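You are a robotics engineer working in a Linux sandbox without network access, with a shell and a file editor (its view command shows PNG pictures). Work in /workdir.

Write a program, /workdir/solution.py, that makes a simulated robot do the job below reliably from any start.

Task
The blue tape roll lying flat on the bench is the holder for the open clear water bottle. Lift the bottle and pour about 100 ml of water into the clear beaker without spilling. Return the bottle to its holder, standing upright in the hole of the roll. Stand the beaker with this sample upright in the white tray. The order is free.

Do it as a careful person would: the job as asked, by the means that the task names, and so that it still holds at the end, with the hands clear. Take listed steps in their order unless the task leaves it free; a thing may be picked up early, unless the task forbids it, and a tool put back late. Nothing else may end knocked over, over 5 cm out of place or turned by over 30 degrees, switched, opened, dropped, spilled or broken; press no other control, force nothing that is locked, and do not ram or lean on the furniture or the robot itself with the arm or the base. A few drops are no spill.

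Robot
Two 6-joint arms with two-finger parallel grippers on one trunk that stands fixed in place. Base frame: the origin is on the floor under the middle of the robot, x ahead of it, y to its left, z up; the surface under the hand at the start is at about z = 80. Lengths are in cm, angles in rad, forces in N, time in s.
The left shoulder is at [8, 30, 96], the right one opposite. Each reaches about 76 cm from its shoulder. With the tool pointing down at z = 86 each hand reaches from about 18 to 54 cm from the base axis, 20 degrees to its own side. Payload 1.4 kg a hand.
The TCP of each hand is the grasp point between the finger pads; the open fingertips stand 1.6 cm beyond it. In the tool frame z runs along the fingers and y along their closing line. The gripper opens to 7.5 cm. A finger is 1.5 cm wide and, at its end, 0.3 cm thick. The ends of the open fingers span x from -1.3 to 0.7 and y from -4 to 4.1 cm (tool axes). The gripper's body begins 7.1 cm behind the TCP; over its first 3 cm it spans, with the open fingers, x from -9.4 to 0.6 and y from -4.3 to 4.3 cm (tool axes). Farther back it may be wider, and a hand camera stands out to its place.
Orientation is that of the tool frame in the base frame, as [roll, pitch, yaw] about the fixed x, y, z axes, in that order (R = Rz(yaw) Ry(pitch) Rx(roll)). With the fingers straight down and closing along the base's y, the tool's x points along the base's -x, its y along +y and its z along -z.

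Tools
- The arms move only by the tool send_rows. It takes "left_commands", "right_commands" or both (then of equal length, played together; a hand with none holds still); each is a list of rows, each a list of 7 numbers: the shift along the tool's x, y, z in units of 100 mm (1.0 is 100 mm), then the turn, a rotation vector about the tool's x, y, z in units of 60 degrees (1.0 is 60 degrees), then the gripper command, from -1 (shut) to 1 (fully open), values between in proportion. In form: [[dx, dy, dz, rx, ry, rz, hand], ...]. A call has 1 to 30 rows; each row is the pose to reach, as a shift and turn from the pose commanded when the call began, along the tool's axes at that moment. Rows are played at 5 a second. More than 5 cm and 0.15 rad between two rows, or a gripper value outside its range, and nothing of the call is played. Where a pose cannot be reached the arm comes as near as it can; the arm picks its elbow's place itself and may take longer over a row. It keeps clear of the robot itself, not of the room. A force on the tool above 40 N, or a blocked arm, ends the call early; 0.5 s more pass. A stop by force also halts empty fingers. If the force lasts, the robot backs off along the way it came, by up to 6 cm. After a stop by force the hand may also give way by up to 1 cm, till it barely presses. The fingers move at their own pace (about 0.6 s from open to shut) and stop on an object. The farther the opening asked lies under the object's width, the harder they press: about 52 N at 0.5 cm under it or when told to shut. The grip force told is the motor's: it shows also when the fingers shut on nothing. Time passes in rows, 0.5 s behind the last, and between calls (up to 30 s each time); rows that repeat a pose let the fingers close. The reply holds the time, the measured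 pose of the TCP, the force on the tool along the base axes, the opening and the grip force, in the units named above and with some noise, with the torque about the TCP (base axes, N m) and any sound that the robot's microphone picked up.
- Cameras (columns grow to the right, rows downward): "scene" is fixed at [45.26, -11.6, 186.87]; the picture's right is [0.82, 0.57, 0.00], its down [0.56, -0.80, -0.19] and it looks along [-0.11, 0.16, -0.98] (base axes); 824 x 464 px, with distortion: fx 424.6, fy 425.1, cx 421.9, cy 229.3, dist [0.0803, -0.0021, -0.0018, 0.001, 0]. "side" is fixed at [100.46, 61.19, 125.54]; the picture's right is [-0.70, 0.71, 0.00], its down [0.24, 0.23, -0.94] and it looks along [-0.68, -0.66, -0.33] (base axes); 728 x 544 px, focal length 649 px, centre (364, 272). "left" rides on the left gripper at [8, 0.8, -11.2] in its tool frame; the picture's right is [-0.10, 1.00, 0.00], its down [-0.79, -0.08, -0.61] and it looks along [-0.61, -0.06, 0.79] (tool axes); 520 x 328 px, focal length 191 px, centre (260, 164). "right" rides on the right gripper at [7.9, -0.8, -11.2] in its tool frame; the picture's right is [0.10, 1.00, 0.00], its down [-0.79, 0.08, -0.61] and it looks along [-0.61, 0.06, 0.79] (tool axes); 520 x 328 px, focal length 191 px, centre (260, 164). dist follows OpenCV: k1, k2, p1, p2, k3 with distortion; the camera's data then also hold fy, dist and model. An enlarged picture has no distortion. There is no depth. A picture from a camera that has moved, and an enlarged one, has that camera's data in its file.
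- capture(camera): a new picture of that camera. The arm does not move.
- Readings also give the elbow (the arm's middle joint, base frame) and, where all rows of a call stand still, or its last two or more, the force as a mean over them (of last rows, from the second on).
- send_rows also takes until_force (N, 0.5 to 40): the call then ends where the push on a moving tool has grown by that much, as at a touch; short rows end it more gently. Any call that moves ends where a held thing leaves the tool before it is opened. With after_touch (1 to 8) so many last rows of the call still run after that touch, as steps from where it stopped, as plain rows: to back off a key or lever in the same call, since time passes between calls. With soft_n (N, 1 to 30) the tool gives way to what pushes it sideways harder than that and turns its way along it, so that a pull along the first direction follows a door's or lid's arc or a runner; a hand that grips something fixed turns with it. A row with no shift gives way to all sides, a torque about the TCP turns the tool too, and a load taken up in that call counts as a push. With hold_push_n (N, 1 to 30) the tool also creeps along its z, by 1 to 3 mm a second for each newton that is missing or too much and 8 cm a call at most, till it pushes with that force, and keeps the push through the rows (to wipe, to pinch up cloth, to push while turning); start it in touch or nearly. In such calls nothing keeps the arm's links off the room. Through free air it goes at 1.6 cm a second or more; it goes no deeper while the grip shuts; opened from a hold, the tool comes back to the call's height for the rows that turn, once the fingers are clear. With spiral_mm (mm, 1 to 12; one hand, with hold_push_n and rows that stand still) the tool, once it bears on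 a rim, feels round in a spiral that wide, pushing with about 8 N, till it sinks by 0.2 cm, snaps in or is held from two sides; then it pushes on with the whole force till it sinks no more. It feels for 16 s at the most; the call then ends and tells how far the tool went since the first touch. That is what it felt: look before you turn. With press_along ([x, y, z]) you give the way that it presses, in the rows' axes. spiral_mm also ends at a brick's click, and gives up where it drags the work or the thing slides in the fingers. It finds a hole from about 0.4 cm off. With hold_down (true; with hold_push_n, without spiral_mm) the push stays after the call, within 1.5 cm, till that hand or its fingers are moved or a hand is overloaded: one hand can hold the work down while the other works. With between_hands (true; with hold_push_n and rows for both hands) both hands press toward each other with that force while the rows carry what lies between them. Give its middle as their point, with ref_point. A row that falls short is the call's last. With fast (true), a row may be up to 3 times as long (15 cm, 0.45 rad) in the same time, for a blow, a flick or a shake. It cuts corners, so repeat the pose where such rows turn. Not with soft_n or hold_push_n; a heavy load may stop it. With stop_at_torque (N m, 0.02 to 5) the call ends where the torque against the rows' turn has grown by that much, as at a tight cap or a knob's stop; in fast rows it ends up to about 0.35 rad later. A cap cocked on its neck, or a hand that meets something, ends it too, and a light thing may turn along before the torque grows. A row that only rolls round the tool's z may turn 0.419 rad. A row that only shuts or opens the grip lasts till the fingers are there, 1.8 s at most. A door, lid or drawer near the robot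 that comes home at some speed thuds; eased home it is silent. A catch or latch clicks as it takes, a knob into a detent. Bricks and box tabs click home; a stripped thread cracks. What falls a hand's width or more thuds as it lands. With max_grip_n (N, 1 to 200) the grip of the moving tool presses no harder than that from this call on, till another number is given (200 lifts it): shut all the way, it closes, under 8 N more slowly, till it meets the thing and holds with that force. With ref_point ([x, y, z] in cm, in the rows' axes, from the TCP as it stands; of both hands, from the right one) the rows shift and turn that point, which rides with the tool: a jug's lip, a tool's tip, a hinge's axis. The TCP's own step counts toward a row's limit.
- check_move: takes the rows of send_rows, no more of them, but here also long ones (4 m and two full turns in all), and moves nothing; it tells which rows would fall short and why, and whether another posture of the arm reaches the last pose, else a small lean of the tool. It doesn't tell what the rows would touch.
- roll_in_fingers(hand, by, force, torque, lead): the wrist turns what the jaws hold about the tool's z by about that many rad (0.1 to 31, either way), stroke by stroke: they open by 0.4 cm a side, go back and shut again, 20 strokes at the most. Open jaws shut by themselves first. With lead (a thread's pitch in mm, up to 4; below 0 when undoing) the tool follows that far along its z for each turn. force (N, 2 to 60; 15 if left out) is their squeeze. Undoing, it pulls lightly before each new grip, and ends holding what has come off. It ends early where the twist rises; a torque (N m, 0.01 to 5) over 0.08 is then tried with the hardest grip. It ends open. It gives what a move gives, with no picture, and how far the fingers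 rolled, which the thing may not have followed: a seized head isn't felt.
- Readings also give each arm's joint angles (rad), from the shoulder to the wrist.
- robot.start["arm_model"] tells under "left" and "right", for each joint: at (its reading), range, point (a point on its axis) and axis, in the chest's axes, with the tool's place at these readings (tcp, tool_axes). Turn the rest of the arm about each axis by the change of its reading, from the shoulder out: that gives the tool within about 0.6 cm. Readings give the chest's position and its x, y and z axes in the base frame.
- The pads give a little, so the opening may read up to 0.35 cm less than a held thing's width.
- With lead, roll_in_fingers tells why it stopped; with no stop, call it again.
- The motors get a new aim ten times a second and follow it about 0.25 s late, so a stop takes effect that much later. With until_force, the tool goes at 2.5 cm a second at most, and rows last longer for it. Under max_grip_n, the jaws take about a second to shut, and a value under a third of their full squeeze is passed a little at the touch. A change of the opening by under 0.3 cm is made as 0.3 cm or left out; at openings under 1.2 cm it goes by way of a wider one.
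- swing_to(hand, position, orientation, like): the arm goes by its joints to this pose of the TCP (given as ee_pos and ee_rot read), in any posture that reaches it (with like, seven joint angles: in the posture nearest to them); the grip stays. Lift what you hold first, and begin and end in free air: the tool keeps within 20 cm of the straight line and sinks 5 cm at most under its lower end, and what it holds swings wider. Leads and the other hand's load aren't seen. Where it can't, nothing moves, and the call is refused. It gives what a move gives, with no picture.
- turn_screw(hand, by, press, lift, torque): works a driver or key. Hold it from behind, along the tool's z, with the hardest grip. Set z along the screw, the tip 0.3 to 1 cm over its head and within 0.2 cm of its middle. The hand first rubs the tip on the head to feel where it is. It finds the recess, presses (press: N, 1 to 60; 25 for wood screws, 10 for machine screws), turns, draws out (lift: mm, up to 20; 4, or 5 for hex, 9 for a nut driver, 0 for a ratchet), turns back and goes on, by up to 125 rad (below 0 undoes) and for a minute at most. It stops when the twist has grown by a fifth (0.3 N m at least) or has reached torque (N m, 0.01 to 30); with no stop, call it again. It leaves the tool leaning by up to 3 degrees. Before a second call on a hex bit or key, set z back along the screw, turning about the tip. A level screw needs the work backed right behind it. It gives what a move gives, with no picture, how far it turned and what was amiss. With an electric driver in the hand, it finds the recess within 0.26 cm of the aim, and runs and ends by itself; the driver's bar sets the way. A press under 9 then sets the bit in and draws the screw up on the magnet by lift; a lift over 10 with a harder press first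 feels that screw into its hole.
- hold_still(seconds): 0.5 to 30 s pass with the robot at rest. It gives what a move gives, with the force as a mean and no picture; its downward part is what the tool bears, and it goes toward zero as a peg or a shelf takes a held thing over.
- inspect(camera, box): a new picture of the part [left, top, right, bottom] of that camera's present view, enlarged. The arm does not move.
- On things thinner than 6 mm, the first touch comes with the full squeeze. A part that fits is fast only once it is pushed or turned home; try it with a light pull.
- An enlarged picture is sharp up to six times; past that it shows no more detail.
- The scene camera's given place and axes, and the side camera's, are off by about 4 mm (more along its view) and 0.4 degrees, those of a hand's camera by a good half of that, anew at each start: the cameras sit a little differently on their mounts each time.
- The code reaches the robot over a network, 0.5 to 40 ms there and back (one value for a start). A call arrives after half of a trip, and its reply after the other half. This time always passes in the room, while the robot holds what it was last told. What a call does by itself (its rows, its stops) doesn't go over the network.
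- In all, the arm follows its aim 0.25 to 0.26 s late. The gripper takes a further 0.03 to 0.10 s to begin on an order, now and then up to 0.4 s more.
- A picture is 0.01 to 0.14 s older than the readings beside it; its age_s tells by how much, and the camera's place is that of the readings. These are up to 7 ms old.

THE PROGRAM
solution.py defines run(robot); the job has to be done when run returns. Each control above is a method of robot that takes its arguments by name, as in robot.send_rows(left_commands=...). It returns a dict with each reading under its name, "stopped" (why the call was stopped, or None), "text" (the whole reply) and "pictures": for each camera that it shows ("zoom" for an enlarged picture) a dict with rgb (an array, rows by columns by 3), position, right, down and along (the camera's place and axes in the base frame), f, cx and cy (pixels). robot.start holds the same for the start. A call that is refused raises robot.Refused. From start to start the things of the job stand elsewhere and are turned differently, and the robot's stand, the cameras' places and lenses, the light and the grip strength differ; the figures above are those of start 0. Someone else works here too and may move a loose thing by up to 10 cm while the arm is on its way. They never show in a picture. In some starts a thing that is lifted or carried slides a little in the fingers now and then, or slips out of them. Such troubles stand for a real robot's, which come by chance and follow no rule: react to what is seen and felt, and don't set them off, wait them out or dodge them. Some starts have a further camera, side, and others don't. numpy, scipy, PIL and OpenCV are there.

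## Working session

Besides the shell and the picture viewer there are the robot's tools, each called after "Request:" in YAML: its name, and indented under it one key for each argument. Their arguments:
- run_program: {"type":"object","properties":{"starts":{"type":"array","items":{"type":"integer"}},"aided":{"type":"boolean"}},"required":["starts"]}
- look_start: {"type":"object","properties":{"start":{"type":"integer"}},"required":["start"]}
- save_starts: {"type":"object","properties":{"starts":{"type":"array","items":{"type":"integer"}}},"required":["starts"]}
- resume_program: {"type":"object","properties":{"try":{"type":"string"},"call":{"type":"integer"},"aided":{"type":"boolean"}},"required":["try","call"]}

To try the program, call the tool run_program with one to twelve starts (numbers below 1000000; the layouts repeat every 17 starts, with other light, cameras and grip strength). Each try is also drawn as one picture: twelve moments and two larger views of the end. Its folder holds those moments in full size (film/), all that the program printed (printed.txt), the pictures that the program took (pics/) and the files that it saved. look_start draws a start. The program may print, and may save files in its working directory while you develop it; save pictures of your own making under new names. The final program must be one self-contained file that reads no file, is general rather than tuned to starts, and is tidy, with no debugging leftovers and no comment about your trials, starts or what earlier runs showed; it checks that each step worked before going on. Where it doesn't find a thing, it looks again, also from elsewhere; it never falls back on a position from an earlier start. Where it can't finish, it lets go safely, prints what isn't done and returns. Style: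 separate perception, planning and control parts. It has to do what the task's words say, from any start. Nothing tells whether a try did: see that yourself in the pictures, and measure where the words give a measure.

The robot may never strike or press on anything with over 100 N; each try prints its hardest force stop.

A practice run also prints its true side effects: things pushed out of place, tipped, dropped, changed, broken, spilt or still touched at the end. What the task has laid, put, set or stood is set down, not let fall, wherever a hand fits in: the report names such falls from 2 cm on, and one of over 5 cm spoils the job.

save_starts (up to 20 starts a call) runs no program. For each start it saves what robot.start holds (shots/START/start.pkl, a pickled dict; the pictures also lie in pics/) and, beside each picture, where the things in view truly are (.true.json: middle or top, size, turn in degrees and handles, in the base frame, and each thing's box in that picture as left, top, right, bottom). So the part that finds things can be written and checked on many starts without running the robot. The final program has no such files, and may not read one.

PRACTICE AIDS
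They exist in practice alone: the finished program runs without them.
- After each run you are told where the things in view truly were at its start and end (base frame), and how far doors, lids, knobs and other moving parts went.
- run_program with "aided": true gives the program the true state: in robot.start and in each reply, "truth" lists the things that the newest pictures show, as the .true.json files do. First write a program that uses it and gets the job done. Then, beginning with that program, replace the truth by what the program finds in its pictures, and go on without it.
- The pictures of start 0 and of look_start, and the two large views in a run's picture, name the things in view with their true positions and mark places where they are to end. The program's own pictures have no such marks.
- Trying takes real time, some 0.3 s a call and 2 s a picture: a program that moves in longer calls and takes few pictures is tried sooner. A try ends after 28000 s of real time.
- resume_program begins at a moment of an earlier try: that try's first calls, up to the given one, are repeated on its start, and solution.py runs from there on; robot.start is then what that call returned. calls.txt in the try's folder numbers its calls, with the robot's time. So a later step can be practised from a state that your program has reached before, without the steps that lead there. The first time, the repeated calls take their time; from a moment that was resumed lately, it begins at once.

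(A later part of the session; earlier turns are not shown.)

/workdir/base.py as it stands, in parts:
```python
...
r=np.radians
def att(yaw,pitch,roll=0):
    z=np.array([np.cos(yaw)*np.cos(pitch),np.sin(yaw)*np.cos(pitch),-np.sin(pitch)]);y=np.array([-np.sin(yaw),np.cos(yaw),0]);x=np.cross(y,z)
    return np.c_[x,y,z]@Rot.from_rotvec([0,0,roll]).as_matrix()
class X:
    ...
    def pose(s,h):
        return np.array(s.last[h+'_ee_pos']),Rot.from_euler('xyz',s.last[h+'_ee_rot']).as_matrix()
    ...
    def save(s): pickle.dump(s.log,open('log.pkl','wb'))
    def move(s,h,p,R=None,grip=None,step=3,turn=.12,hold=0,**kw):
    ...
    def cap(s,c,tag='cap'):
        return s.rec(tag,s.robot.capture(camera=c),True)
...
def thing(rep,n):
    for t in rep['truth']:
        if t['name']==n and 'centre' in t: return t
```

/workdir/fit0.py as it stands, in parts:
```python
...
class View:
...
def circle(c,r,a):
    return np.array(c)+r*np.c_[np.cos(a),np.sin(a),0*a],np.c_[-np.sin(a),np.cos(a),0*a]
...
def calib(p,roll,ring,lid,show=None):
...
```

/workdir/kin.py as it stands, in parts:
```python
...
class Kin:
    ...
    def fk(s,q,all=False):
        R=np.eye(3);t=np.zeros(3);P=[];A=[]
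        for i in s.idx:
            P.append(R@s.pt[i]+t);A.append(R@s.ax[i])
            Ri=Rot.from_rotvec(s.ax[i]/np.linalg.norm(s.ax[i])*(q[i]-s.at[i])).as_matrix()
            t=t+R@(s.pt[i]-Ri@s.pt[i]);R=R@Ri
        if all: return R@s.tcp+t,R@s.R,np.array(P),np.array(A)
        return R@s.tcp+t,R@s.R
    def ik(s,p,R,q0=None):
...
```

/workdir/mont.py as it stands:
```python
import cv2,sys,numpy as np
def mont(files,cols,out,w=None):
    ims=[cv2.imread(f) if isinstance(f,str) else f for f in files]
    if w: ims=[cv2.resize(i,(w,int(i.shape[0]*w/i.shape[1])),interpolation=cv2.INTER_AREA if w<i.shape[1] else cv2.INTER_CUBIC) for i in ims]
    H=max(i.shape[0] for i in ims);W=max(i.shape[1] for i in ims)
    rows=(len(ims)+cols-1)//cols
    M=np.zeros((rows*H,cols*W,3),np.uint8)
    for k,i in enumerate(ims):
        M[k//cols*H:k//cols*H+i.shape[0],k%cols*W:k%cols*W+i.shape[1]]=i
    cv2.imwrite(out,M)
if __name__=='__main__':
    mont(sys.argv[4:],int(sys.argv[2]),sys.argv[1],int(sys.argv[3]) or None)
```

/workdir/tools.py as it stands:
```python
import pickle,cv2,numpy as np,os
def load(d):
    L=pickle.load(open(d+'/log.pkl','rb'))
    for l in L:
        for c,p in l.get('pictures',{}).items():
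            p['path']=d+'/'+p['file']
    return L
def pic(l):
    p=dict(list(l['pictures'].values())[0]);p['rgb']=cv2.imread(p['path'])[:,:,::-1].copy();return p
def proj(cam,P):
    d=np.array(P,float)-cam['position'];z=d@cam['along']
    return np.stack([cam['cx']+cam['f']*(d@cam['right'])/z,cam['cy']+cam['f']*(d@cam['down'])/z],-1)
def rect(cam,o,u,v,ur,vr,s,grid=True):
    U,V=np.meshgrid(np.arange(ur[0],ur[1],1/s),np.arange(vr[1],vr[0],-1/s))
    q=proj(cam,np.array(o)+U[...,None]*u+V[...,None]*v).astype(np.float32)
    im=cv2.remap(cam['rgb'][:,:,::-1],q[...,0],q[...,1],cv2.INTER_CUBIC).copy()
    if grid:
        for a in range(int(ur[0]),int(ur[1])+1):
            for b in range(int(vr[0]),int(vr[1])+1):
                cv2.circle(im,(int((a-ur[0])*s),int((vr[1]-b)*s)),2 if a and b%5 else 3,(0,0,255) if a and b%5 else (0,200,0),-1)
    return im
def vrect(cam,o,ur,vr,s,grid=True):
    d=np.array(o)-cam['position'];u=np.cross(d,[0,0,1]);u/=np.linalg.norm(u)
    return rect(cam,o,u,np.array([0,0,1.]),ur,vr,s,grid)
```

```bash
cd /workdir; d=runs/005_start0; cut -c1-200 $d/trace.txt | sed "s/'name': 'rinse water bottle', //; s/'size.*8\], 'yaw/yaw/" | head -48; python3 mont.py v/a.png 4 450 $d/x*gripped* $d/x*lifted* $d/x*_p{66,70,74,78,82,86,90,94}_* $d/x*end* $d/x*cap_left*; python3 mont.py v/b.png 3 600 $d/x*zoom_s*
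```

```text
right cmd [ 35. -34. 100.] err [ 0.35 -0.03  0.13] [-0.19 -0.4  -0.28] F [2.9, 0.9, 0.9] open 7.51 0.0 stop None t 1.6 []
left cmd [ 35.  34. 100.] err [ 0.18  0.04 -0.05] [ 0.3  -0.51  0.14] F [3.8, -0.2, 0.8] open 7.51 0.0 stop None t 3.1 []
right cmd [ 50.17 -20.66  99.5 ] err [-0.02 -0.08  0.61] [ 0.12 -0.39 -0.2 ] F [0.6, -0.8, 3.1] open 7.51 0.0 stop None t 5.0 []
right cmd [ 50.17 -20.66  89.5 ] err [ 0.1  -0.09  0.51] [ 0.16 -0.38 -0.15] F [0.2, 0.3, 3.4] open 7.51 0.0 stop None t 6.3 []
right cmd [ 50.1  -20.58  89.09] err [ 0.08 -0.09  0.46] [ 0.14 -0.27 -0.03] F [-2.1, -1.1, 3.0] open 7.51 0.1 stop None t 7.0 []
calib [ 0.51 -0.66 -0.52] [-2.98  1.29  2.51] 0.2725223573246556 0.65
right cmd [ 51.62 -19.58  88.02] err [-0.45 -0.18 -0.21] [-0.16  0.34  0.47] F [-2.5, -1.9, 2.2] open 7.51 0.0 stop None t 8.4 []
right cmd [ 51.98 -19.43  88.19] err [-0.21 -0.16  0.1 ] [ 0.   -0.45  0.5 ] F [-3.6, -1.4, 1.7] open 7.51 0.2 stop None t 9.2 []
right cmd [ 51.86 -19.42  87.97] err [-0.14 -0.09  0.14] [-0.1  -0.23  0.4 ] F [-4.0, -0.7, 3.0] open 7.51 0.1 stop None t 9.9 []
calib [ 0.51 -0.54 -0.57] [-2.73  1.21  1.32] 0.2312601832351131 0.7166666666666667
right cmd [ 53.57 -19.29  88.07] err [-0.19  0.02  0.16] [ 0.21 -0.29 -0.11] F [-0.2, 1.5, 2.1] open 7.51 0.0 stop None t 11.3 []
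right cmd [ 53.73 -19.31  87.94] err [-0.39  0.03 -0.11] [ 0.11  0.16 -0.1 ] F [-4.3, 0.1, 1.6] open 7.51 0.1 stop None t 12.0 []
right cmd [ 53.92 -19.32  88.13] err [-0.14  0.06  0.16] [ 0.27 -0.51 -0.17] F [-3.2, 0.2, -0.1] open 7.51 0.0 stop None t 12.7 []
calib [ 0.44 -0.17 -0.59] [-2.87  1.5  -0.91] 0.22811384222894482 0.6547619047619048
right cmd [ 55.6  -19.25  88.09] err [-0.1   0.05  0.31] [ 0.39 -0.68 -0.31] F [-6.0, -0.5, 1.1] open 7.51 0.2 stop None t 13.9 []
right cmd [ 55.68 -19.29  87.84] err [-0.18  0.08  0.15] [ 0.32 -0.28 -0.3 ] F [-2.9, 0.1, 1.2] open 7.51 0.2 stop None t 14.6 []
calib [ 0.43 -0.22 -0.59] [-2.9   1.29 -1.14] 0.17605805673212238 0.5833333333333334
right cmd [ 57.57 -18.78  88.09] err [0.01 0.08 0.44] [ 0.44 -0.79 -0.2 ] F [-5.0, -1.4, 1.2] open 7.51 0.1 stop None t 15.8 []
right cmd [ 57.56 -18.84  87.75] err [-0.02  0.06  0.34] [ 0.32 -0.28 -0.3 ] F [-2.8, -0.1, 1.8] open 7.51 0.1 stop None t 16.5 []
right cmd [ 57.56 -18.84  87.75] err [-0.01 -0.01  0.32] [ 0.21 -0.29 -0.28] F [-3.7, -0.7, 0.9] open 6.56 31.4 stop None t 18.8 []
{'centre': [58.0, -18.9, 88.4], yaw': 90.0, 'tilt': 0, 'foot_top_z': [80.0, 96.8]}
right cmd [ 57.56 -18.84  93.75] err [-1.39 -0.19 -3.54] [-1.15  5.98 -0.11] F [3.6, 0.4, -7.8] open 6.56 31.5 stop None t 20.1 []
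{'centre': [56.6, -19.2, 90.3], yaw': 90.0, 'tilt': 7, 'foot_top_z': [81.5, 99.1]}
left cmd [38.91  8.31 98.  ] err [-0.22  0.24  0.03] [0.3  0.27 0.5 ] F [-6.1, 2.9, -3.2] open 7.51 0.0 stop None t 22.6 []
left cmd [38.91  8.31 88.  ] err [-0.03  0.11  0.48] [ 0.03 -0.4   0.4 ] F [0.9, 0.8, 1.8] open 7.51 0.1 stop None t 23.9 []
right cmd [48.43 -9.22 94.27] err [-1.14 -0.59 -3.  ] [-2.35  5.49 -0.04] F [5.5, 1.9, -5.8] open 6.56 30.4 stop None t 25.8 []
right cmd [48.47 -9.31 93.3 ] err [-1.01 -0.44 -2.  ] [-1.7   4.42  0.65] F [-0.6, -1.2, -0.9] open 6.51 28.4 stop None t 27.5 []
right cmd [48.72 -9.82 91.32] err [-0.44 -0.34 -1.22] [-0.52  2.29  0.47] F [-0.1, -1.0, -1.0] open 6.51 28.3 stop None t 29.2 []
right cmd [48.66 -9.71 90.35] err [-0.07 -0.28 -0.43] [2.36 4.77 1.25] F [-2.1, -3.6, 1.0] open 6.51 29.0 stop None t 30.7 ['right hand out of reach, approached as far as the arm can']
right cmd [48.63 -9.67 90.4 ] err [ 0.07 -0.2  -0.38] [7.33 9.65 2.39] F [-3.1, -3.3, 0.1] open 6.51 28.8 stop None t 31.4 ['right hand out of reach, approached as far as the arm can']
right cmd [48.72 -9.85 90.03] err [0.07 0.03 0.11] [10.28 10.93  2.12] F [-2.3, -3.2, 2.0] open 6.51 28.4 stop None t 32.1 ['right hand out of reach, approached as far as the arm can']
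66 {'centre': [49.6, -9.7, 90.2], yaw': 62.0, 'tilt': 54, 'foot_top_z': [81.4, 99.0]} {'name': 'lab beaker', 'centre': [46.9, 2.4, 84.7], 'size
right cmd [48.76 -9.93 90.35] err [ 0.13 -0.01 -0.04] [10.98 11.88  2.02] F [-1.8, -1.5, -1.7] open 6.51 29.2 stop None t 35.3 []
68 {'centre': [49.6, -9.7, 90.4], yaw': 61.0, 'tilt': 55, 'foot_top_z': [81.7, 99.1]} {'name': 'lab beaker', 'centre': [46.9, 2.4, 84.7], 'size
right cmd [48.8  -9.99 90.67] err [ 0.17  0.01 -0.17] [11.46 12.84  1.77] F [-1.8, -2.2, -1.5] open 6.51 29.0 stop None t 36.8 ['right hand out of reach, approached as far as the arm can']
70 {'centre': [49.7, -9.7, 90.6], yaw': 61.0, 'tilt': 56, 'foot_top_z': [81.9, 99.2]} {'name': 'lab beaker', 'centre': [46.9, 2.4, 84.7], 'size
right cmd [ 48.82 -10.05  90.99] err [ 0.34  0.08 -0.14] [11.19 13.83  1.53] F [-1.9, -0.2, -2.5] open 6.51 29.0 stop None t 40.0 []
72 {'centre': [49.8, -9.6, 90.9], yaw': 60.0, 'tilt': 58, 'foot_top_z': [82.4, 99.4]} {'name': 'lab beaker', 'centre': [47.0, 2.5, 84.7], 'size
right cmd [ 48.85 -10.09  91.32] err [ 0.42  0.17 -0.31] [12.09 14.8   1.18] F [0.6, 1.7, -7.1] open 6.51 28.7 stop None t 41.8 ['right hand out of reach, approached as far as the arm can']
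74 {'centre': [49.9, -9.5, 91.0], yaw': 60.0, 'tilt': 59, 'foot_top_z': [82.6, 99.4]} {'name': 'lab beaker', 'centre': [47.1, 2.5, 84.7], 'size
right cmd [ 48.87 -10.12  91.64] err [ 0.61  0.23 -0.32] [11.9  15.77  1.56] F [-1.9, -0.5, -4.9] open 6.51 28.0 stop None t 44.9 []
76 {'centre': [50.1, -9.5, 91.3], yaw': 59.0, 'tilt': 60, 'foot_top_z': [83.0, 99.5]} {'name': 'lab beaker', 'centre': [47.1, 2.6, 84.7], 'size
right cmd [ 48.88 -10.15  91.97] err [ 0.72  0.26 -0.46] [12.25 16.77  1.46] F [-0.8, -0.4, -5.2] open 6.51 28.2 stop None t 46.4 ['right hand out of reach, approached as far as the arm can']
78 {'centre': [50.2, -9.4, 91.5], yaw': 59.0, 'tilt': 62, 'foot_top_z': [83.3, 99.6]} {'name': 'lab beaker', 'centre': [47.2, 2.6, 84.7], 'size
right cmd [ 48.89 -10.16  92.3 ] err [ 0.93  0.23 -0.52] [12.   17.77  1.38] F [-1.1, -1.0, -3.1] open 6.51 28.6 stop None t 49.5 []
80 {'centre': [50.5, -9.5, 91.7], yaw': 58.0, 'tilt': 63, 'foot_top_z': [83.8, 99.7]} {'name': 'lab beaker', 'centre': [47.2, 2.6, 84.7], 'size
right cmd [ 48.89 -10.17  92.63] err [ 1.08  0.24 -0.67] [12.52 18.68  1.17] F [-1.5, -0.9, -4.3] open 6.51 28.5 stop None t 51.5 ['right hand out of reach, approached as far as the arm can']
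82 {'centre': [50.6, -9.4, 91.9], yaw': 58.0, 'tilt': 65, 'foot_top_z': [84.1, 99.7]} {'name': 'lab beaker', 'centre': [47.2, 2.6, 84.7], 'size
```

View /workdir/v/a.png

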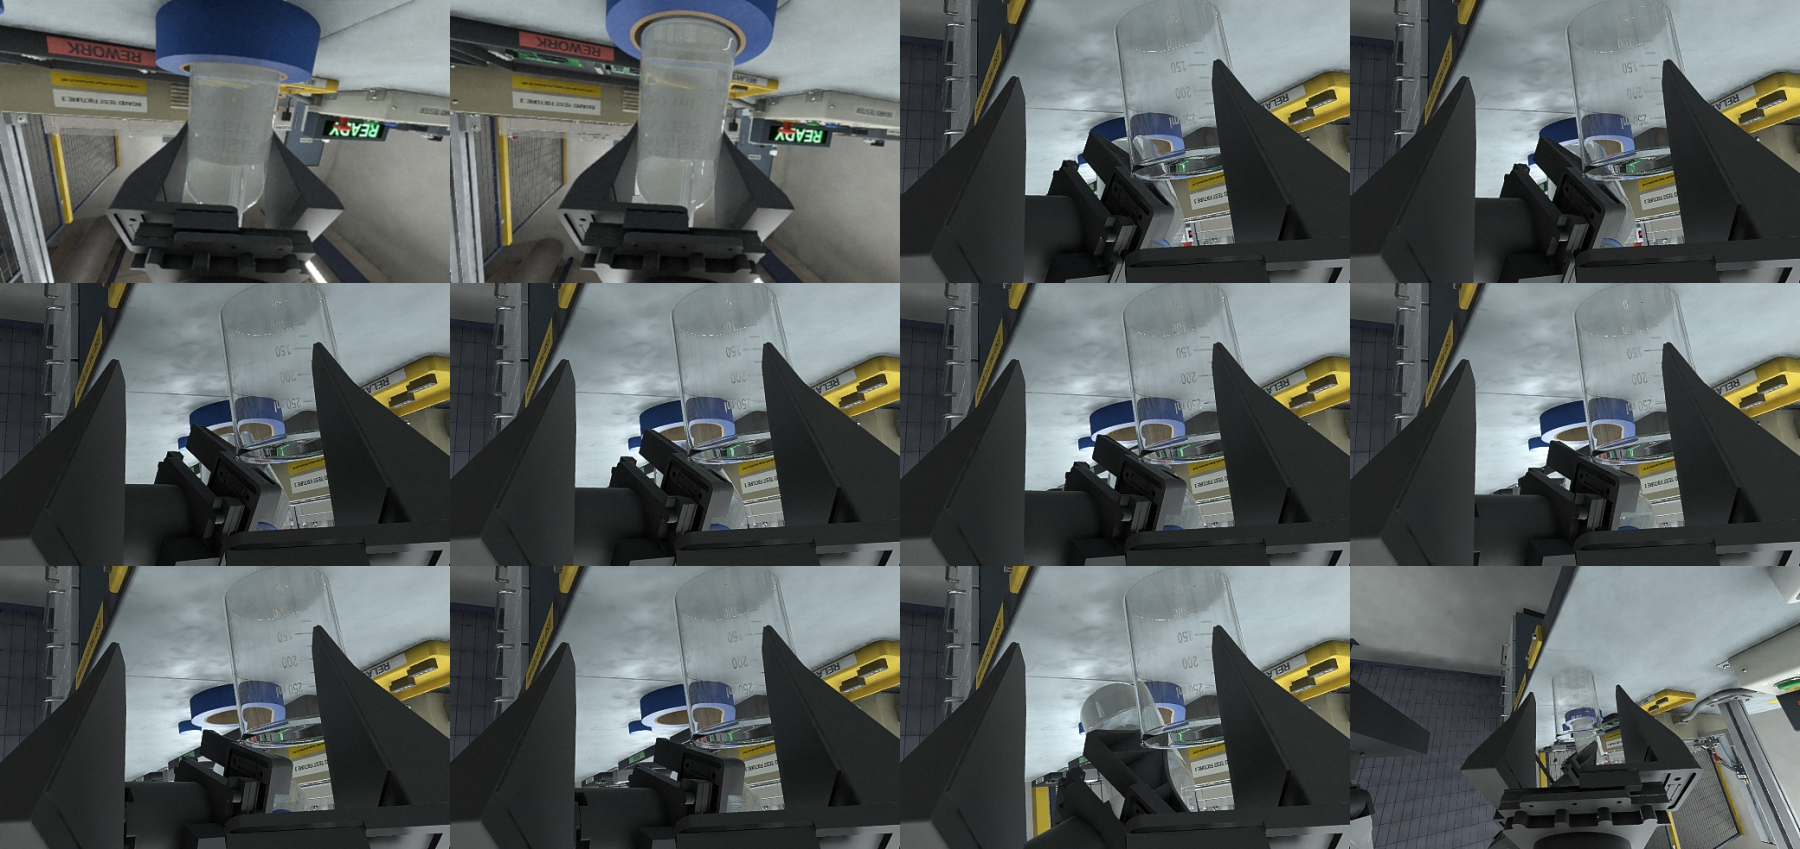

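View /workdir/v/b.png

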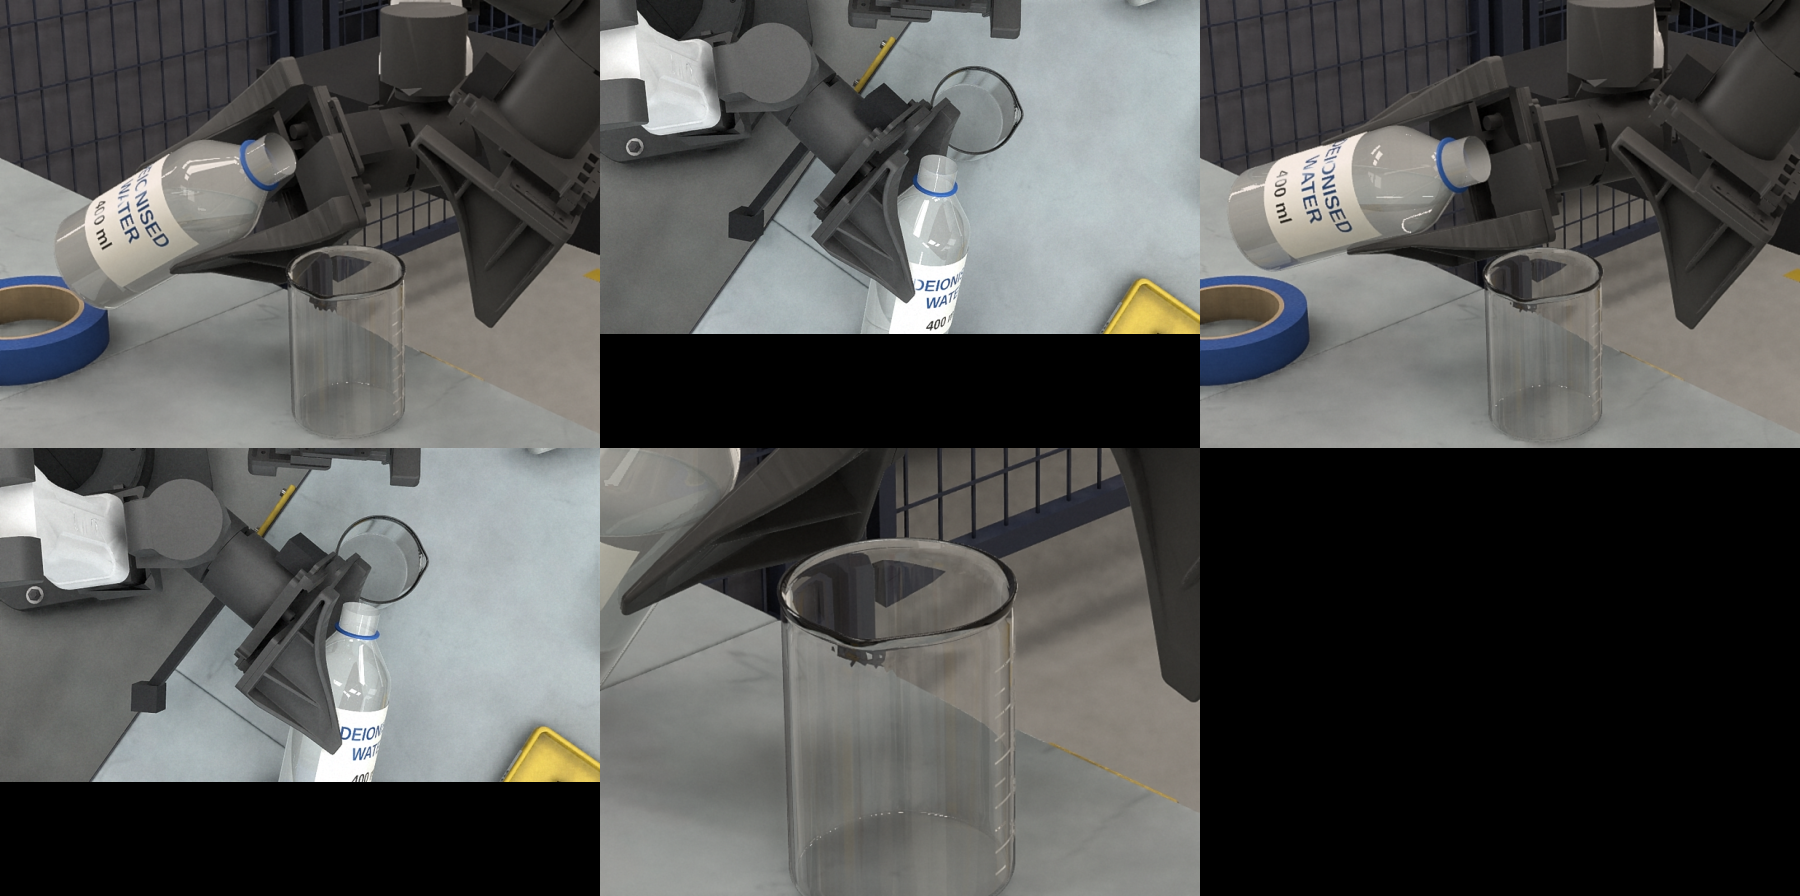

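```bash
cd /workdir; python3 - <<'E'
from tools import *
from kin import *
L=load('runs/005_start0');K=Kin(L[0]['arm_model']['right'])
np.set_printoptions(precision=3,suppress=True,linewidth=170)
for l in L[1:60:5]:
    if 'right_ee_pos' in l:
        p,R=K.fk(l['right_joint angles']);Rm=Rot.from_euler('xyz',l['right_ee_rot']).as_matrix()
        print(np.array(l['right_joint angles']),p-l['right_ee_pos'],np.degrees(Rot.from_matrix(R@Rm.T).as_rotvec()))
print([l['text'] for l in L if 'right hand out of reach, approached as far as the arm can' in l][0].split('\n')[-4])
E
sed -n '/^class Kin/,/^def att/p' kin.py | head -n -1 > kinc.py
cat > e5.py <<'E'
def settle(x,h,p,R,n=2,**kw):
    x.move(h,p,R,**kw)
    for i in range(n):
        pm,Rm=x.pose(h)
        if np.linalg.norm(pm-p)<.15: break
        x.move(h,x.cmd[h][0]+.8*(p-pm))
def run(robot):
    x=X(robot);s=robot.start;K=Kin(s['arm_model']['right'],s['chest position'])
    roll,b,lid,k=[np.array(thing(s,n)['centre']) for n in('masking tape','rinse water bottle','lid','lab beaker')]
    x.move('right',[35,-34,100],att(0,r(70)))
    yaw=np.arctan2(b[1]+30,b[0]-6);u=np.array([np.cos(yaw),np.sin(yaw),0])
    HG=7.5;g=np.array([b[0],b[1],80+HG]);R=att(yaw,r(24))
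    x.move('right',g-8*u+[0,0,12],R)
    def sweep(tag,steps):
        q0,_=K.ik(*x.cmd['right'],x.last['right_joint angles'])
        for d in steps:
            q=q0+d*np.array([1,1,0,1,1,1,1]);x.move('right',*K.fk(q));x.log[-1].update(tag=tag,q=q,d=d)
    sweep('free',[.004,.008,.012,.016,.02,.024,.02,.016,.012,.008,.004,0,-.004,-.008,-.012,.03,-.03,.03,-.03,.1,0,-.1,0])
    dt=np.zeros(3);dR=np.eye(3)
    for back,up in((8,2),(6,0),(2,0)):
        settle(x,'right',g-back*u+[0,0,up]-dt,dR.T@R)
        p=x.cap('right')['pictures']['right'];c,sd,med,ok=calib(p,roll,b,lid if back>5 else None)
        tcp,_=x.pose('right');D=Rot.from_rotvec(c[3:]).as_matrix();dt=p['position']+c[:3]+D@(tcp-p['position'])-tcp
        if back>5:dR=D
    settle(x,'right',g-dt,dR.T@R)
    x.move('right',x.cmd['right'][0],grip=-1,hold=6,max_grip_n=35)
    x.move('right',x.cmd['right'][0]+[1.4,.3,3.5],Rot.from_rotvec(r(6)*np.cross(u,[0,0,1])).as_matrix()@x.cmd['right'][1],step=1)
    x.move('right',x.cmd['right'][0]+[0,0,12],step=1.5)
    sweep('load',[.004,.008,.012,.016,.02,.024,.02,.016,.012,.008,.004,0,-.004,-.008,-.012,.03,-.03,.03,-.03,.05,0,-.05,0,.05,0,-.05,0])
    x.cap('right')
    x.save()
E
cat base.py fit0.py kinc.py e5.py > solution.py
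```

```text
[-0.141 -0.066  0.     1.805  1.051  1.527 -0.129] [-0.026  0.025 -0.041] [-0.014  0.099 -0.01 ]
[ 0.225  0.375  0.     2.307 -0.728  1.59   0.058] [-0.038  0.032 -0.021] [0.074 0.025 0.053]
[ 0.215  0.44   0.     2.215 -0.702  1.585  0.056] [-0.013  0.019  0.005] [-0.021 -0.036 -0.019]
[ 0.213  0.494  0.     2.117 -0.658  1.581  0.054] [-0.015  0.057  0.038] [ 0.066 -0.032  0.101]
[ 0.213  0.387  0.     2.058 -0.379  1.581  0.052] [-0.049  0.001 -0.022] [-0.082  0.065 -0.022]
[ 0.764  0.747  0.     2.255 -1.501  2.482 -0.794] [ 0.014 -0.06   0.001] [-0.042  0.055  0.032]
[ 0.757  0.757  0.     2.213 -1.513  2.466 -0.97 ] [-0.03  -0.04  -0.017] [-0.006  0.033 -0.018]
[ 0.74   0.749  0.     2.19  -1.491  2.416 -1.121] [-0.02  -0.021  0.03 ] [ 0.057 -0.059  0.025]
right hand out of reach, approached as far as the arm can: row 5 (row 5: joint 4 at its end (1 is at the shoulder); short by 0.4 cm and 0.07 rad)
```

Request:
run_program:
  starts: [0,2]
  aided: true

```text
start 0: the program ran to its end; ended at 65 s after 70 calls; force stops 0; side effects: water bottle is still touched; picture: runs/006_start0/film.png
truly, at the start (base frame, cm): rinse water bottle middle [58.0, -19.0, 88.4], turned 90.0 degrees; lab beaker middle [44.6, -1.1, 84.7], turned -160.0 degrees; masking tape middle [58.5, -19.0, 81.2], turned 90.0 degrees; weighing tray top [51.1, 27.9, 80.4], turned 143.0 degrees; weighing tray middle [51.1, 27.9, 81.7], turned 143.0 degrees; lid middle [55.0, -32.0, 80.8], turned 90.0 degrees; reset button middle [70.5, 20.5, 86.0], slid to -0.0 (shut 0.0, open 0.4); rework tray middle [72.0, -30.0, 81.1], turned 90.0 degrees; mode dial middle [73.0, 28.0, 86.4], turned to 0.0 degrees (shut 0.0, open 120.0); empty-socket board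 middle [72.0, -24.0, 81.0], turned 90.0 degrees; tester power switch middle [73.0, 34.8, 86.4], turned to 60.0 degrees (shut 0.0, open 60.0); empty-socket board middle [72.0, -36.0, 81.0], turned 88.0 degrees; start button middle [70.5, 14.7, 86.0], slid to -0.0 (shut 0.0, open 0.4); print button middle [75.8, 45.7, 89.0], slid to -0.0 (shut 0.0, open 0.4); emergency stop button middle [77.0, 15.5, 87.8], slid to 0.0 (shut 0.0, open 0.8); plug-in relay middle [73.5, -9.5, 81.0], turned 90.0 degrees
truly, at the end (base frame, cm): rinse water bottle middle [58.7, -18.9, 101.3], turned 89.0 degrees; lab beaker middle [44.6, -1.1, 84.7], turned -160.0 degrees; masking tape middle [58.1, -19.0, 81.2], turned 91.0 degrees; weighing tray top [51.1, 27.9, 80.4], turned 143.0 degrees; weighing tray middle [51.1, 27.9, 81.7], turned 143.0 degrees; lid middle [55.0, -32.0, 80.8], turned 90.0 degrees; empty-socket board middle [72.0, -24.0, 81.0], turned 90.0 degrees; plug-in relay middle [73.5, -9.5, 81.0], turned 90.0 degrees; rework tray middle [72.0, -30.0, 81.1], turned 90.0 degrees; relay tray middle [72.0, -7.0, 80.9], turned 90.0 degrees; plug-in relay middle [70.5, -4.5, 81.0], turned 90.0 degrees; empty-socket board middle [72.0, -36.0, 81.0], turned 88.0 degrees; reset button middle [70.5, 20.5, 86.0], slid to -0.0 (shut 0.0, open 0.4); mode dial middle [73.0, 28.0, 86.4], turned to 0.0 degrees (shut 0.0, open 120.0); tester power switch middle [73.0, 34.8, 86.4], turned to 60.0 degrees (shut 0.0, open 60.0); start button middle [70.5, 14.7, 86.0], slid to -0.0 (shut 0.0, open 0.4)
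truly, parts that move: reset button slides from 0 (shut) to 4 (open) mm: -0 at the start, -0 to -0 on the way, -0 at the end; mode dial turns from 0 (shut) to 120 (open) degrees: 0 at the start, 0 to 0 on the way, 0 at the end; tester power switch turns from 0 (shut) to 60 (open) degrees: 60 at the start, 60 to 60 on the way, 60 at the end; start button slides from 0 (shut) to 4 (open) mm: -0 at the start, -0 to -0 on the way, -0 at the end; print button slides from 0 (shut) to 4 (open) mm: -0 at the start, -0 to -0 on the way, -0 at the end; emergency stop button slides from 0 (shut) to 8 (open) mm: 0 at the start, 0 to 0 on the way, 0 at the end; printer switch turns from 0 (shut) to 60 (open) degrees: 60 at the start, 60 to 60 on the way, 60 at the end

start 2: the program ran to its end; ended at 62 s after 68 calls; force stops 0; side effects: water bottle is still touched; picture: runs/006_start2/film.png
truly, at the start (base frame, cm): rinse water bottle middle [48.0, -24.0, 88.4], turned 90.0 degrees; lab beaker middle [43.6, -2.8, 84.7], turned 55.0 degrees; masking tape middle [48.5, -24.0, 81.2], turned 90.0 degrees; weighing tray top [43.7, 24.7, 80.4], turned -128.0 degrees; weighing tray middle [43.7, 24.7, 81.7], turned -128.0 degrees; lid middle [45.0, -37.0, 80.8], turned 90.0 degrees; tester power switch middle [63.0, 29.8, 86.4], turned to 60.0 degrees (shut 0.0, open 60.0); mode dial middle [63.0, 23.0, 86.4], turned to 0.0 degrees (shut 0.0, open 120.0); reset button middle [60.5, 15.5, 86.0], slid to -0.0 (shut 0.0, open 0.4); print button middle [65.8, 40.7, 89.0], slid to -0.0 (shut 0.0, open 0.4); start button middle [60.5, 9.7, 86.0], slid to -0.0 (shut 0.0, open 0.4); printer switch middle [66.6, 46.5, 89.5], turned to 60.0 degrees (shut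 0.0, open 60.0); empty-socket board middle [62.0, -29.0, 81.0], turned 90.0 degrees; rework tray middle [62.0, -35.0, 81.1], turned 90.0 degrees; emergency stop button middle [67.0, 10.5, 87.8], slid to 0.0 (shut 0.0, open 0.8); empty-socket board middle [62.0, -41.0, 81.0], turned 88.0 degrees
truly, at the end (base frame, cm): rinse water bottle middle [48.7, -24.3, 102.1], turned 90.0 degrees; lab beaker middle [43.6, -2.8, 84.7], turned 55.0 degrees; masking tape middle [48.3, -24.0, 81.2], turned 90.0 degrees; weighing tray top [43.7, 24.7, 80.4], turned -128.0 degrees; weighing tray middle [43.7, 24.7, 81.7], turned -128.0 degrees; tester power switch middle [63.0, 29.8, 86.4], turned to 60.0 degrees (shut 0.0, open 60.0); lid middle [45.0, -37.0, 80.8], turned 90.0 degrees; mode dial middle [63.0, 23.0, 86.4], turned to 0.0 degrees (shut 0.0, open 120.0); empty-socket board middle [62.0, -29.0, 81.0], turned 90.0 degrees; reset button middle [60.5, 15.5, 86.0], slid to -0.0 (shut 0.0, open 0.4); rework tray middle [62.0, -35.0, 81.1], turned 90.0 degrees; plug-in relay middle [63.5, -14.5, 81.0], turned 90.0 degrees; relay tray middle [62.0, -12.0, 80.9], turned 90.0 degrees; plug-in relay middle [60.5, -9.5, 81.0], turned 90.0 degrees; print button middle [65.8, 40.7, 89.0], slid to -0.0 (shut 0.0, open 0.4); start button middle [60.5, 9.7, 86.0], slid to -0.0 (shut 0.0, open 0.4)
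truly, parts that move: tester power switch turns from 0 (shut) to 60 (open) degrees: 60 at the start, 60 to 60 on the way, 60 at the end; mode dial turns from 0 (shut) to 120 (open) degrees: 0 at the start, 0 to 0 on the way, 0 at the end; reset button slides from 0 (shut) to 4 (open) mm: -0 at the start, -0 to -0 on the way, -0 at the end; print button slides from 0 (shut) to 4 (open) mm: -0 at the start, -0 to -0 on the way, -0 at the end; start button slides from 0 (shut) to 4 (open) mm: -0 at the start, -0 to -0 on the way, -0 at the end; printer switch turns from 0 (shut) to 60 (open) degrees: 60 at the start, 60 to 60 on the way, 60 at the end; emergency stop button slides from 0 (shut) to 8 (open) mm: 0 at the start, 0 to 0 on the way, 0 at the end; bench scale tare button slides from 0 (shut) to 2 (open) mm: -0 at the start, -0 to -0 on the way, -0 at the end
```

```bash
cd /workdir; python3 - <<'E'
from tools import *
from kin import *
np.set_printoptions(precision=0,suppress=True,linewidth=170)
I=[0,1,3,4,5,6]
out=[]
for st in (0,2):
  L=load(f'runs/006_start{st}');o=[]
  for l in L:
    if l['tag'] in('free','load'):
        q=np.array(l['right_joint angles']);o.append(f"{l['tag']} {l['d']*1000:5.0f} "+' '.join(f'{v:4.0f}' for v in (q-l['q'])[I]*1000))
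  out.append(o)
for a,b in zip(*out):print(a,'   |',b[4:])
E
```

```text
free     4   -4  -19   -5    9   -6   -2    |      4   -5    3   -7    7   -6   -7
free     8   -4  -16    0    1   -6   -3    |      8   -2   -1   -4   -1    1   -3
free    12   -6  -13   -1   -5  -10   -7    |     12   -4   -5   -6   -3   -5   -7
free    16   -3  -12   -3    0   -6   -7    |     16   -4   -4   -5   -3   -2   -4
free    20   -6  -12    0   -6   -8   -1    |     20   -5   -6   -2   -2   -4   -6
free    24   -4  -13   -2   -8   -8   -5    |     24   -9   -8   -2   -8   -8   -8
free    20   -2   -9    2   -2   -6   -1    |     20   -5   -4    2   -0   -4   -6
free    16   -2   -5    6    2   -4    3    |     16   -4    0    6    4   -2   -2
free    12    1   -1    8    4    2    5    |     12    1    2    6    8    2    2
free     8    3    3   10    5    4    6    |      8    4    4   10    5    6    4
free     4    2    7    7    2    1    1    |      4    4    5    7    3    3    3
free     0    4   10    8    4    5    3    |      0    5    2   11    6    5    7
free    -4    4   10    7   10    9    6    |     -4    5    4   10   10    9   11
free    -8    3    9    7    9    4    5    |     -8    4    5   14    1    6    5
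free   -12    0    9    6    6    0    2    |    -12    6    7    9    4   10    9
free    30   -5  -13    1  -12   -6   -7    |     30   -6   -6   -1  -12   -4   -4
free   -30    6   -2   20    3    9    6    |    -30    5    2   14    4   11    6
free    30   -2  -13   -3   -5   -2   -7    |     30   -4   -4   -6   -2   -8   -2
free   -30    3    3   13    6    4    4    |    -30    1    4   10    9    4    7
free   100   -2  -14    4  -12   -4   -4    |    100   -6   -4   -8   -4   -8   -4
free     0    7   13    4   13   12    5    |      0    1    7   10    7    2    3
free  -100   -1    5   12   13    4    6    |   -100    5    2   17    3    7    4
free     0   -1  -11   -8   -3   -4   -3    |      0   -6   -5   -3   -8   -9   -5
load     4   -4   32   22   54   -3   -1    |      4   -4   25   18   49   -7    0
load     8   -5   28   20   53   -6   -1    |      8   -5   21   14   51   -9   -4
load    12   -5   24   16   53   -8   -5    |     12   -4   17   12   50   -4   -1
load    16   -2   20   14   54   -5   -2    |     16   -4   13   10   50   -8   -4
load    20   -4   16   12   59   -9   -6    |     20   -3    9    9   47   -3   -2
load    24   -5   13   16   55   -4   -5    |     24   -5    5    9   52   -7   -6
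load    20   -3   16   20   57    0   -1    |     20   -1    9   13   56   -2   -2
load    16    0   20   23   63    2    3    |     16   -1   13   17   58    1    2
load    12    2   24   27   65    1    4    |     12    3   17   21   61    5    6
load     8    2   28   29   65    3    6    |      8    6   21   25   61    9    8
load     4    3   32   29   68    7    8    |      4   -1   23   29   58   -1    5
load     0    3   34   23   72    4    3    |      0    3   27   24   62    4    9
load    -4    2   38   25   58    3    2    |     -4    2   26   26   59    0    4
load    -8    4   37   27   62    5    6    |     -8    2   26   28   61    2    3
load   -12    7   37   26   66   11    7    |    -12    3   25   25   65    6    7
load    30   -4   11    5   47   -7   -2    |     30   -6    4   17   36   -5   -5
load   -30    4   31   27   74    3    9    |    -30    0   22   31   57    3    7
load    30   -2    9   17   42   -7   -6    |     30   -8    4   11   46   -8   -7
load   -30    0   31   29   72    4    4    |    -30    3   22   24   66    7    4
load    50   -6   12    8   51  -13   -8    |     50   -2    5    7   51   -5   -8
load     0   -2   37   19   75    1    3    |      0    1   27   22   66    4    9
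load   -50    3   35   29   71    5    6    |    -50    4   25   27   65    9    5
load     0   -4    8   18   49  -10   -5    |      0   -4    9    8   48   -6   -9
load    50   -5    8   13   44  -11   -3    |     50   -3    8   11   42   -7   -3
load     0    3   36   30   65    9    9    |      0    5   25   24   62   10    9
load   -50    3   35   31   69    7    6    |    -50    2   23   23   69    6    8
load     0   -2    6   13   53   -5   -2    |      0   -6    8    5   57   -8   -9
```

```bash
cd /workdir; python3 - <<'E'
import pickle,numpy as np,cv2
from scipy.spatial.transform import Rotation as Rot
from tools import proj
from mont import mont
np.set_printoptions(precision=2,suppress=True,linewidth=170)
ims=[]
for i in range(20):
    s=pickle.load(open(f'shots/{i}/start.pkl','rb'))
    for h in('left','right'):
        c=s['pictures'][h];p=np.array(s[h+'_ee_pos']);R=Rot.from_euler('xyz',s[h+'_ee_rot']).as_matrix()
        if i<7: print(i,h,R.T@(c['position']-p),R.T@c['along'],R.T@c['right'],c['f'],c['rgb'].shape,c['cx'],c['cy'],c.get('dist'))
        if i in(0,1,2,3,5,7,10,15):
            q=proj(c,p+np.array([[0,-3.75,1.6],[0,3.75,1.6],[.5,-3.75,0],[.5,3.75,0],[-1.5,-3.75,0],[-1.5,3.75,0]])@R.T)
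            im=cv2.resize(c['rgb'][110:200,180:340,::-1],None,fx=3,fy=3,interpolation=cv2.INTER_CUBIC)
            for a in q: cv2.circle(im,tuple(((a-[180,110])*3).astype(int)),2,(0,0,255),-1)
            ims.append(im)
mont(ims,4,'v/a.png',400)
E
```

```text
0 left [  7.95   0.94 -11.32] [-0.61 -0.06  0.79] [-0.1  1.   0. ] 190.7 (328, 520, 3) 260.0 164.0 None
0 right [  7.92  -0.88 -11.08] [-0.61  0.06  0.79] [0.1 1.  0. ] 190.7 (328, 520, 3) 260.0 164.0 None
1 left [  7.99   0.73 -11.26] [-0.61 -0.06  0.79] [-0.1  1.   0. ] 190.7 (328, 520, 3) 260.0 164.0 None
1 right [  7.99  -0.7  -11.06] [-0.61  0.06  0.79] [0.1 1.  0. ] 190.7 (328, 520, 3) 260.0 164.0 None
2 left [  7.87   0.81 -11.3 ] [-0.61 -0.06  0.79] [-0.1  1.  -0. ] 190.7 (328, 520, 3) 260.0 164.0 None
2 right [  8.03  -0.82 -11.06] [-0.61  0.06  0.79] [ 0.1  1.  -0. ] 190.7 (328, 520, 3) 260.0 164.0 None
3 left [  7.83   0.75 -11.28] [-0.61 -0.06  0.79] [-0.1  1.   0. ] 190.7 (328, 520, 3) 260.0 164.0 None
3 right [  7.99  -0.73 -11.09] [-0.61  0.06  0.79] [0.1 1.  0. ] 190.7 (328, 520, 3) 260.0 164.0 None
4 left [  8.1    0.76 -11.3 ] [-0.61 -0.06  0.79] [-0.09  1.    0.  ] 190.7 (328, 520, 3) 260.0 164.0 None
4 right [  7.89  -0.74 -11.06] [-0.61  0.06  0.79] [0.1 1.  0. ] 190.7 (328, 520, 3) 260.0 164.0 None
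5 left [  7.83   0.7  -11.29] [-0.61 -0.06  0.79] [-0.1  1.   0. ] 190.7 (328, 520, 3) 260.0 164.0 None
5 right [  8.03  -0.79 -11.06] [-0.61  0.06  0.79] [0.1 1.  0. ] 190.7 (328, 520, 3) 260.0 164.0 None
6 left [  7.92   0.71 -11.3 ] [-0.61 -0.06  0.79] [-0.1  1.   0. ] 190.7 (328, 520, 3) 260.0 164.0 None
6 right [  7.98  -0.73 -11.12] [-0.61  0.06  0.79] [0.1 1.  0. ] 190.7 (328, 520, 3) 260.0 164.0 None
```

View /workdir/v/a.png

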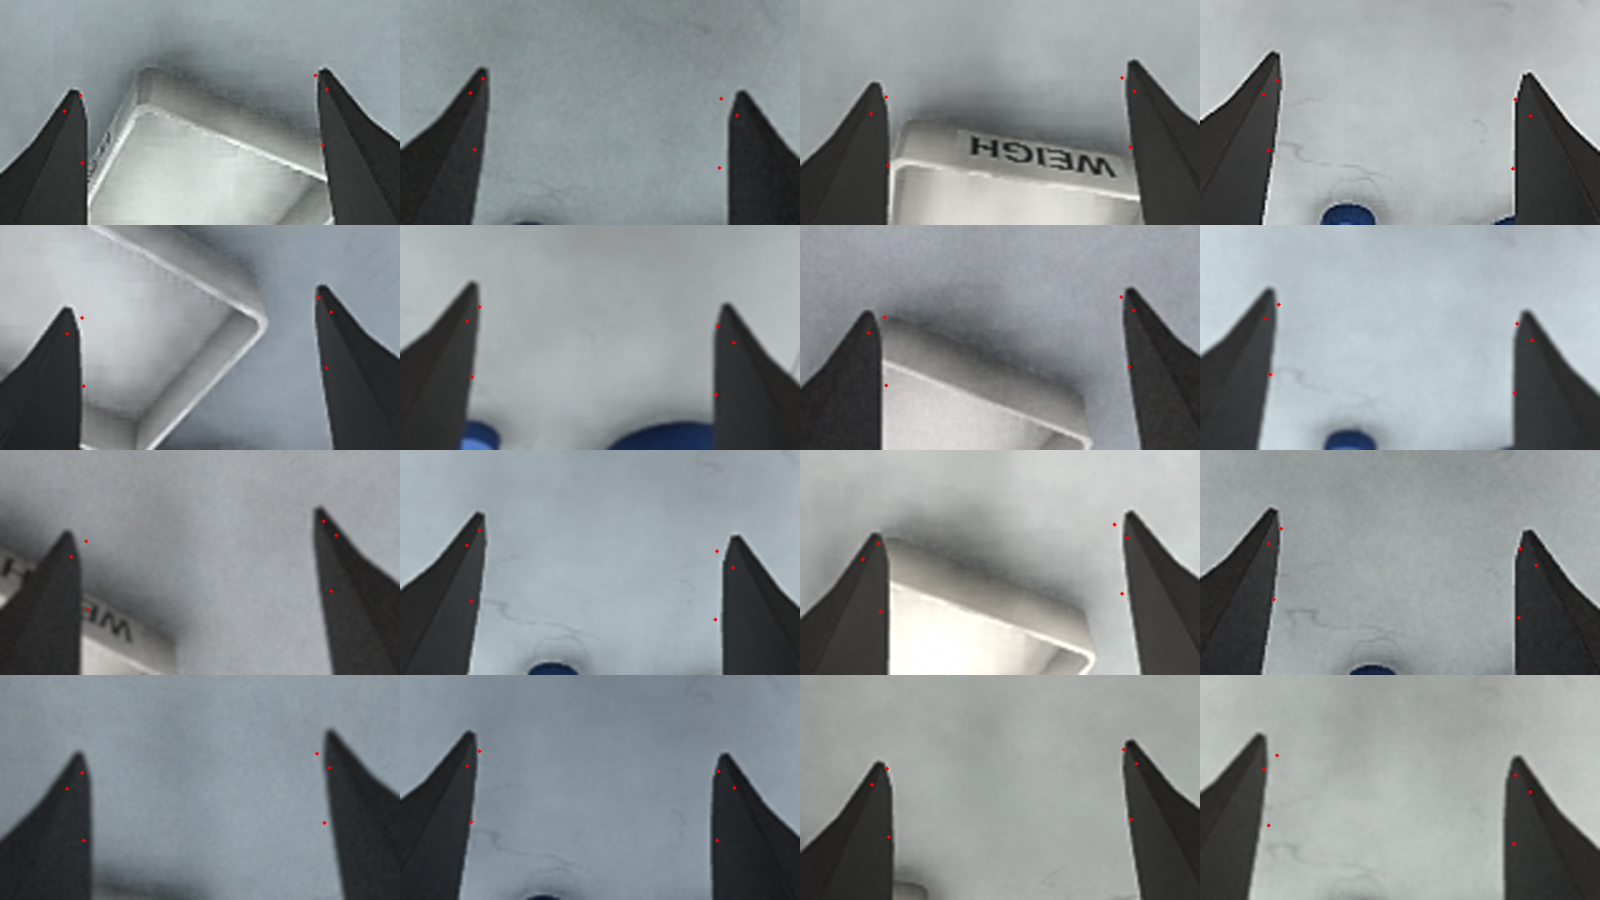

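```bash
cd /workdir; python3 - <<'E'
import pickle,numpy as np,cv2
from scipy.spatial.transform import Rotation as Rot
from fit0 import *
np.set_printoptions(precision=2,suppress=True,linewidth=170)
res={}
for i in range(20):
    s=pickle.load(open(f'shots/{i}/start.pkl','rb'))
    for h in('left','right'):
        c=s['pictures'][h];p=np.array(s[h+'_ee_pos']);R=Rot.from_euler('xyz',s[h+'_ee_rot']).as_matrix()
        v=View(c);v.pos=R.T@(v.pos-p);v.R=R.T@v.R
        g=c['rgb'].astype(np.float32).mean(2)
        for sg in(-1,1):
            q=v.proj(np.array([0,sg*3.85,1.6]));x0,y0=int(q[0])-30,int(q[1])-14
            w=cv2.resize(g[y0:y0+60,x0:x0+60],None,fx=8,fy=8,interpolation=cv2.INTER_CUBIC)
            lo,hi=np.percentile(w,5),np.median(w[:40]);m=w<(lo+hi)/2
            if m[:16].any():continue
            top=np.nonzero(m.any(1))[0][0]
            def ray(u,r): return v.R@np.array([((u+.5)/8-.5+x0-v.c[0])/v.f,((r+.5)/8-.5+y0-v.c[1])/v.f,1])
            row=[]
            d=ray(np.nonzero(m[top])[0].mean(),top);row+=list(v.pos+d*(1.6-v.pos[2])/d[2]);row[1]*=sg
            for k,xx in((4,0),(8,-.6),(14,-1.2),(22,-2)):
                xs=np.nonzero(m[top+8*k])[0];inn,out=(xs[0]-.5,xs[-1]+.5)[::sg]
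                d=ray(inn,top+8*k);P=v.pos+d*(1.5-v.pos[2])/d[2];row+=[P[0],sg*P[1]]
                d=ray(out,top+8*k);P=v.pos+d*(.6-v.pos[0])/d[0];row+=[sg*P[1],P[2]]
            res.setdefault((h,sg),[]).append(row)
for k,v in res.items():print(k,len(v),np.median(v,0))
print(np.std(res['right',1],0))
print(np.mean([np.median(v,0) for v in res.values()],0))
E
```

```text
Traceback (most recent call last):
  File "<stdin>", line 22, in <module>
IndexError: index 0 is out of bounds for axis 0 with size 0
```

```bash
cd /workdir; cat > an2.py <<'E'
import pickle,numpy as np,cv2
from scipy.spatial.transform import Rotation as Rot
from fit0 import *
np.set_printoptions(precision=2,suppress=True,linewidth=170)
res={}
for i in range(20):
    s=pickle.load(open(f'shots/{i}/start.pkl','rb'))
    for h in('left','right'):
        c=s['pictures'][h];p=np.array(s[h+'_ee_pos']);R=Rot.from_euler('xyz',s[h+'_ee_rot']).as_matrix()
        v=View(c);v.pos=R.T@(v.pos-p);v.R=R.T@v.R
        g=c['rgb'].astype(np.float32).mean(2)
        for sg in(-1,1):
          try:
            q=v.proj(np.array([0,sg*3.85,1.6]));x0,y0=int(q[0])-30,int(q[1])-14
            w=cv2.resize(g[y0:y0+60,x0:x0+60],None,fx=8,fy=8,interpolation=cv2.INTER_CUBIC)
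            lo,hi=np.percentile(w,5),np.median(w[:40]);m=w<(lo+hi)/2
            if m[:16].any():continue
            top=np.nonzero(m.any(1))[0][0]
            def ray(u,r): return v.R@np.array([((u+.5)/8-.5+x0-v.c[0])/v.f,((r+.5)/8-.5+y0-v.c[1])/v.f,1])
            row=[]
            d=ray(np.nonzero(m[top])[0].mean(),top);row+=list(v.pos+d*(1.6-v.pos[2])/d[2]);row[1]*=sg
            for k in (4,8,14,22):
                xs=np.nonzero(m[top+8*k])[0];inn,out=(xs[0]-.5,xs[-1]+.5)[::sg]
                d=ray(inn,top+8*k);P=v.pos+d*(1.5-v.pos[2])/d[2];row+=[P[0],sg*P[1]]
                d=ray(out,top+8*k);P=v.pos+d*(.6-v.pos[0])/d[0];row+=[sg*P[1],P[2]]
            res.setdefault((h,sg),[]).append(row)
          except IndexError: pass
for k,v in res.items():print(k,len(v),np.median(v,0))
print(np.std(res['right',1],0))
print(np.mean([np.median(v,0) for v in res.values()],0))
E
python3 an2.py
```

```text
('left', 1) 16 [ 0.42  4.03  1.6   0.14  3.81  4.12  0.66 -0.22  3.81  4.22  0.1  -0.71  3.82  4.36 -0.68 -1.52  3.94  4.57 -1.62]
('right', -1) 20 [ 0.65  3.91  1.6   0.39  3.7   4.14  1.06  0.05  3.71  4.25  0.49 -0.51  3.73  4.39 -0.31 -1.3   3.84  4.62 -1.26]
('right', 1) 18 [ 0.66  3.94  1.6   0.33  3.71  4.2   1.15 -0.05  3.71  4.29  0.62 -0.63  3.78  4.43 -0.12 -1.44  3.93  4.62 -1.02]
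('left', -1) 15 [ 0.45  4.03  1.6   0.12  3.8   4.18  0.8  -0.27  3.79  4.29  0.28 -0.87  3.84  4.41 -0.45 -1.69  4.1   4.6  -1.32]
[0.16 0.47 0.   0.17 0.58 0.7  0.3  0.17 0.57 0.6  0.27 0.17 0.28 0.46 0.24 0.18 0.28 0.23 0.2 ]
[ 0.54  3.98  1.6   0.24  3.75  4.16  0.92 -0.12  3.76  4.26  0.37 -0.68  3.79  4.4  -0.39 -1.49  3.95  4.6  -1.31]
```

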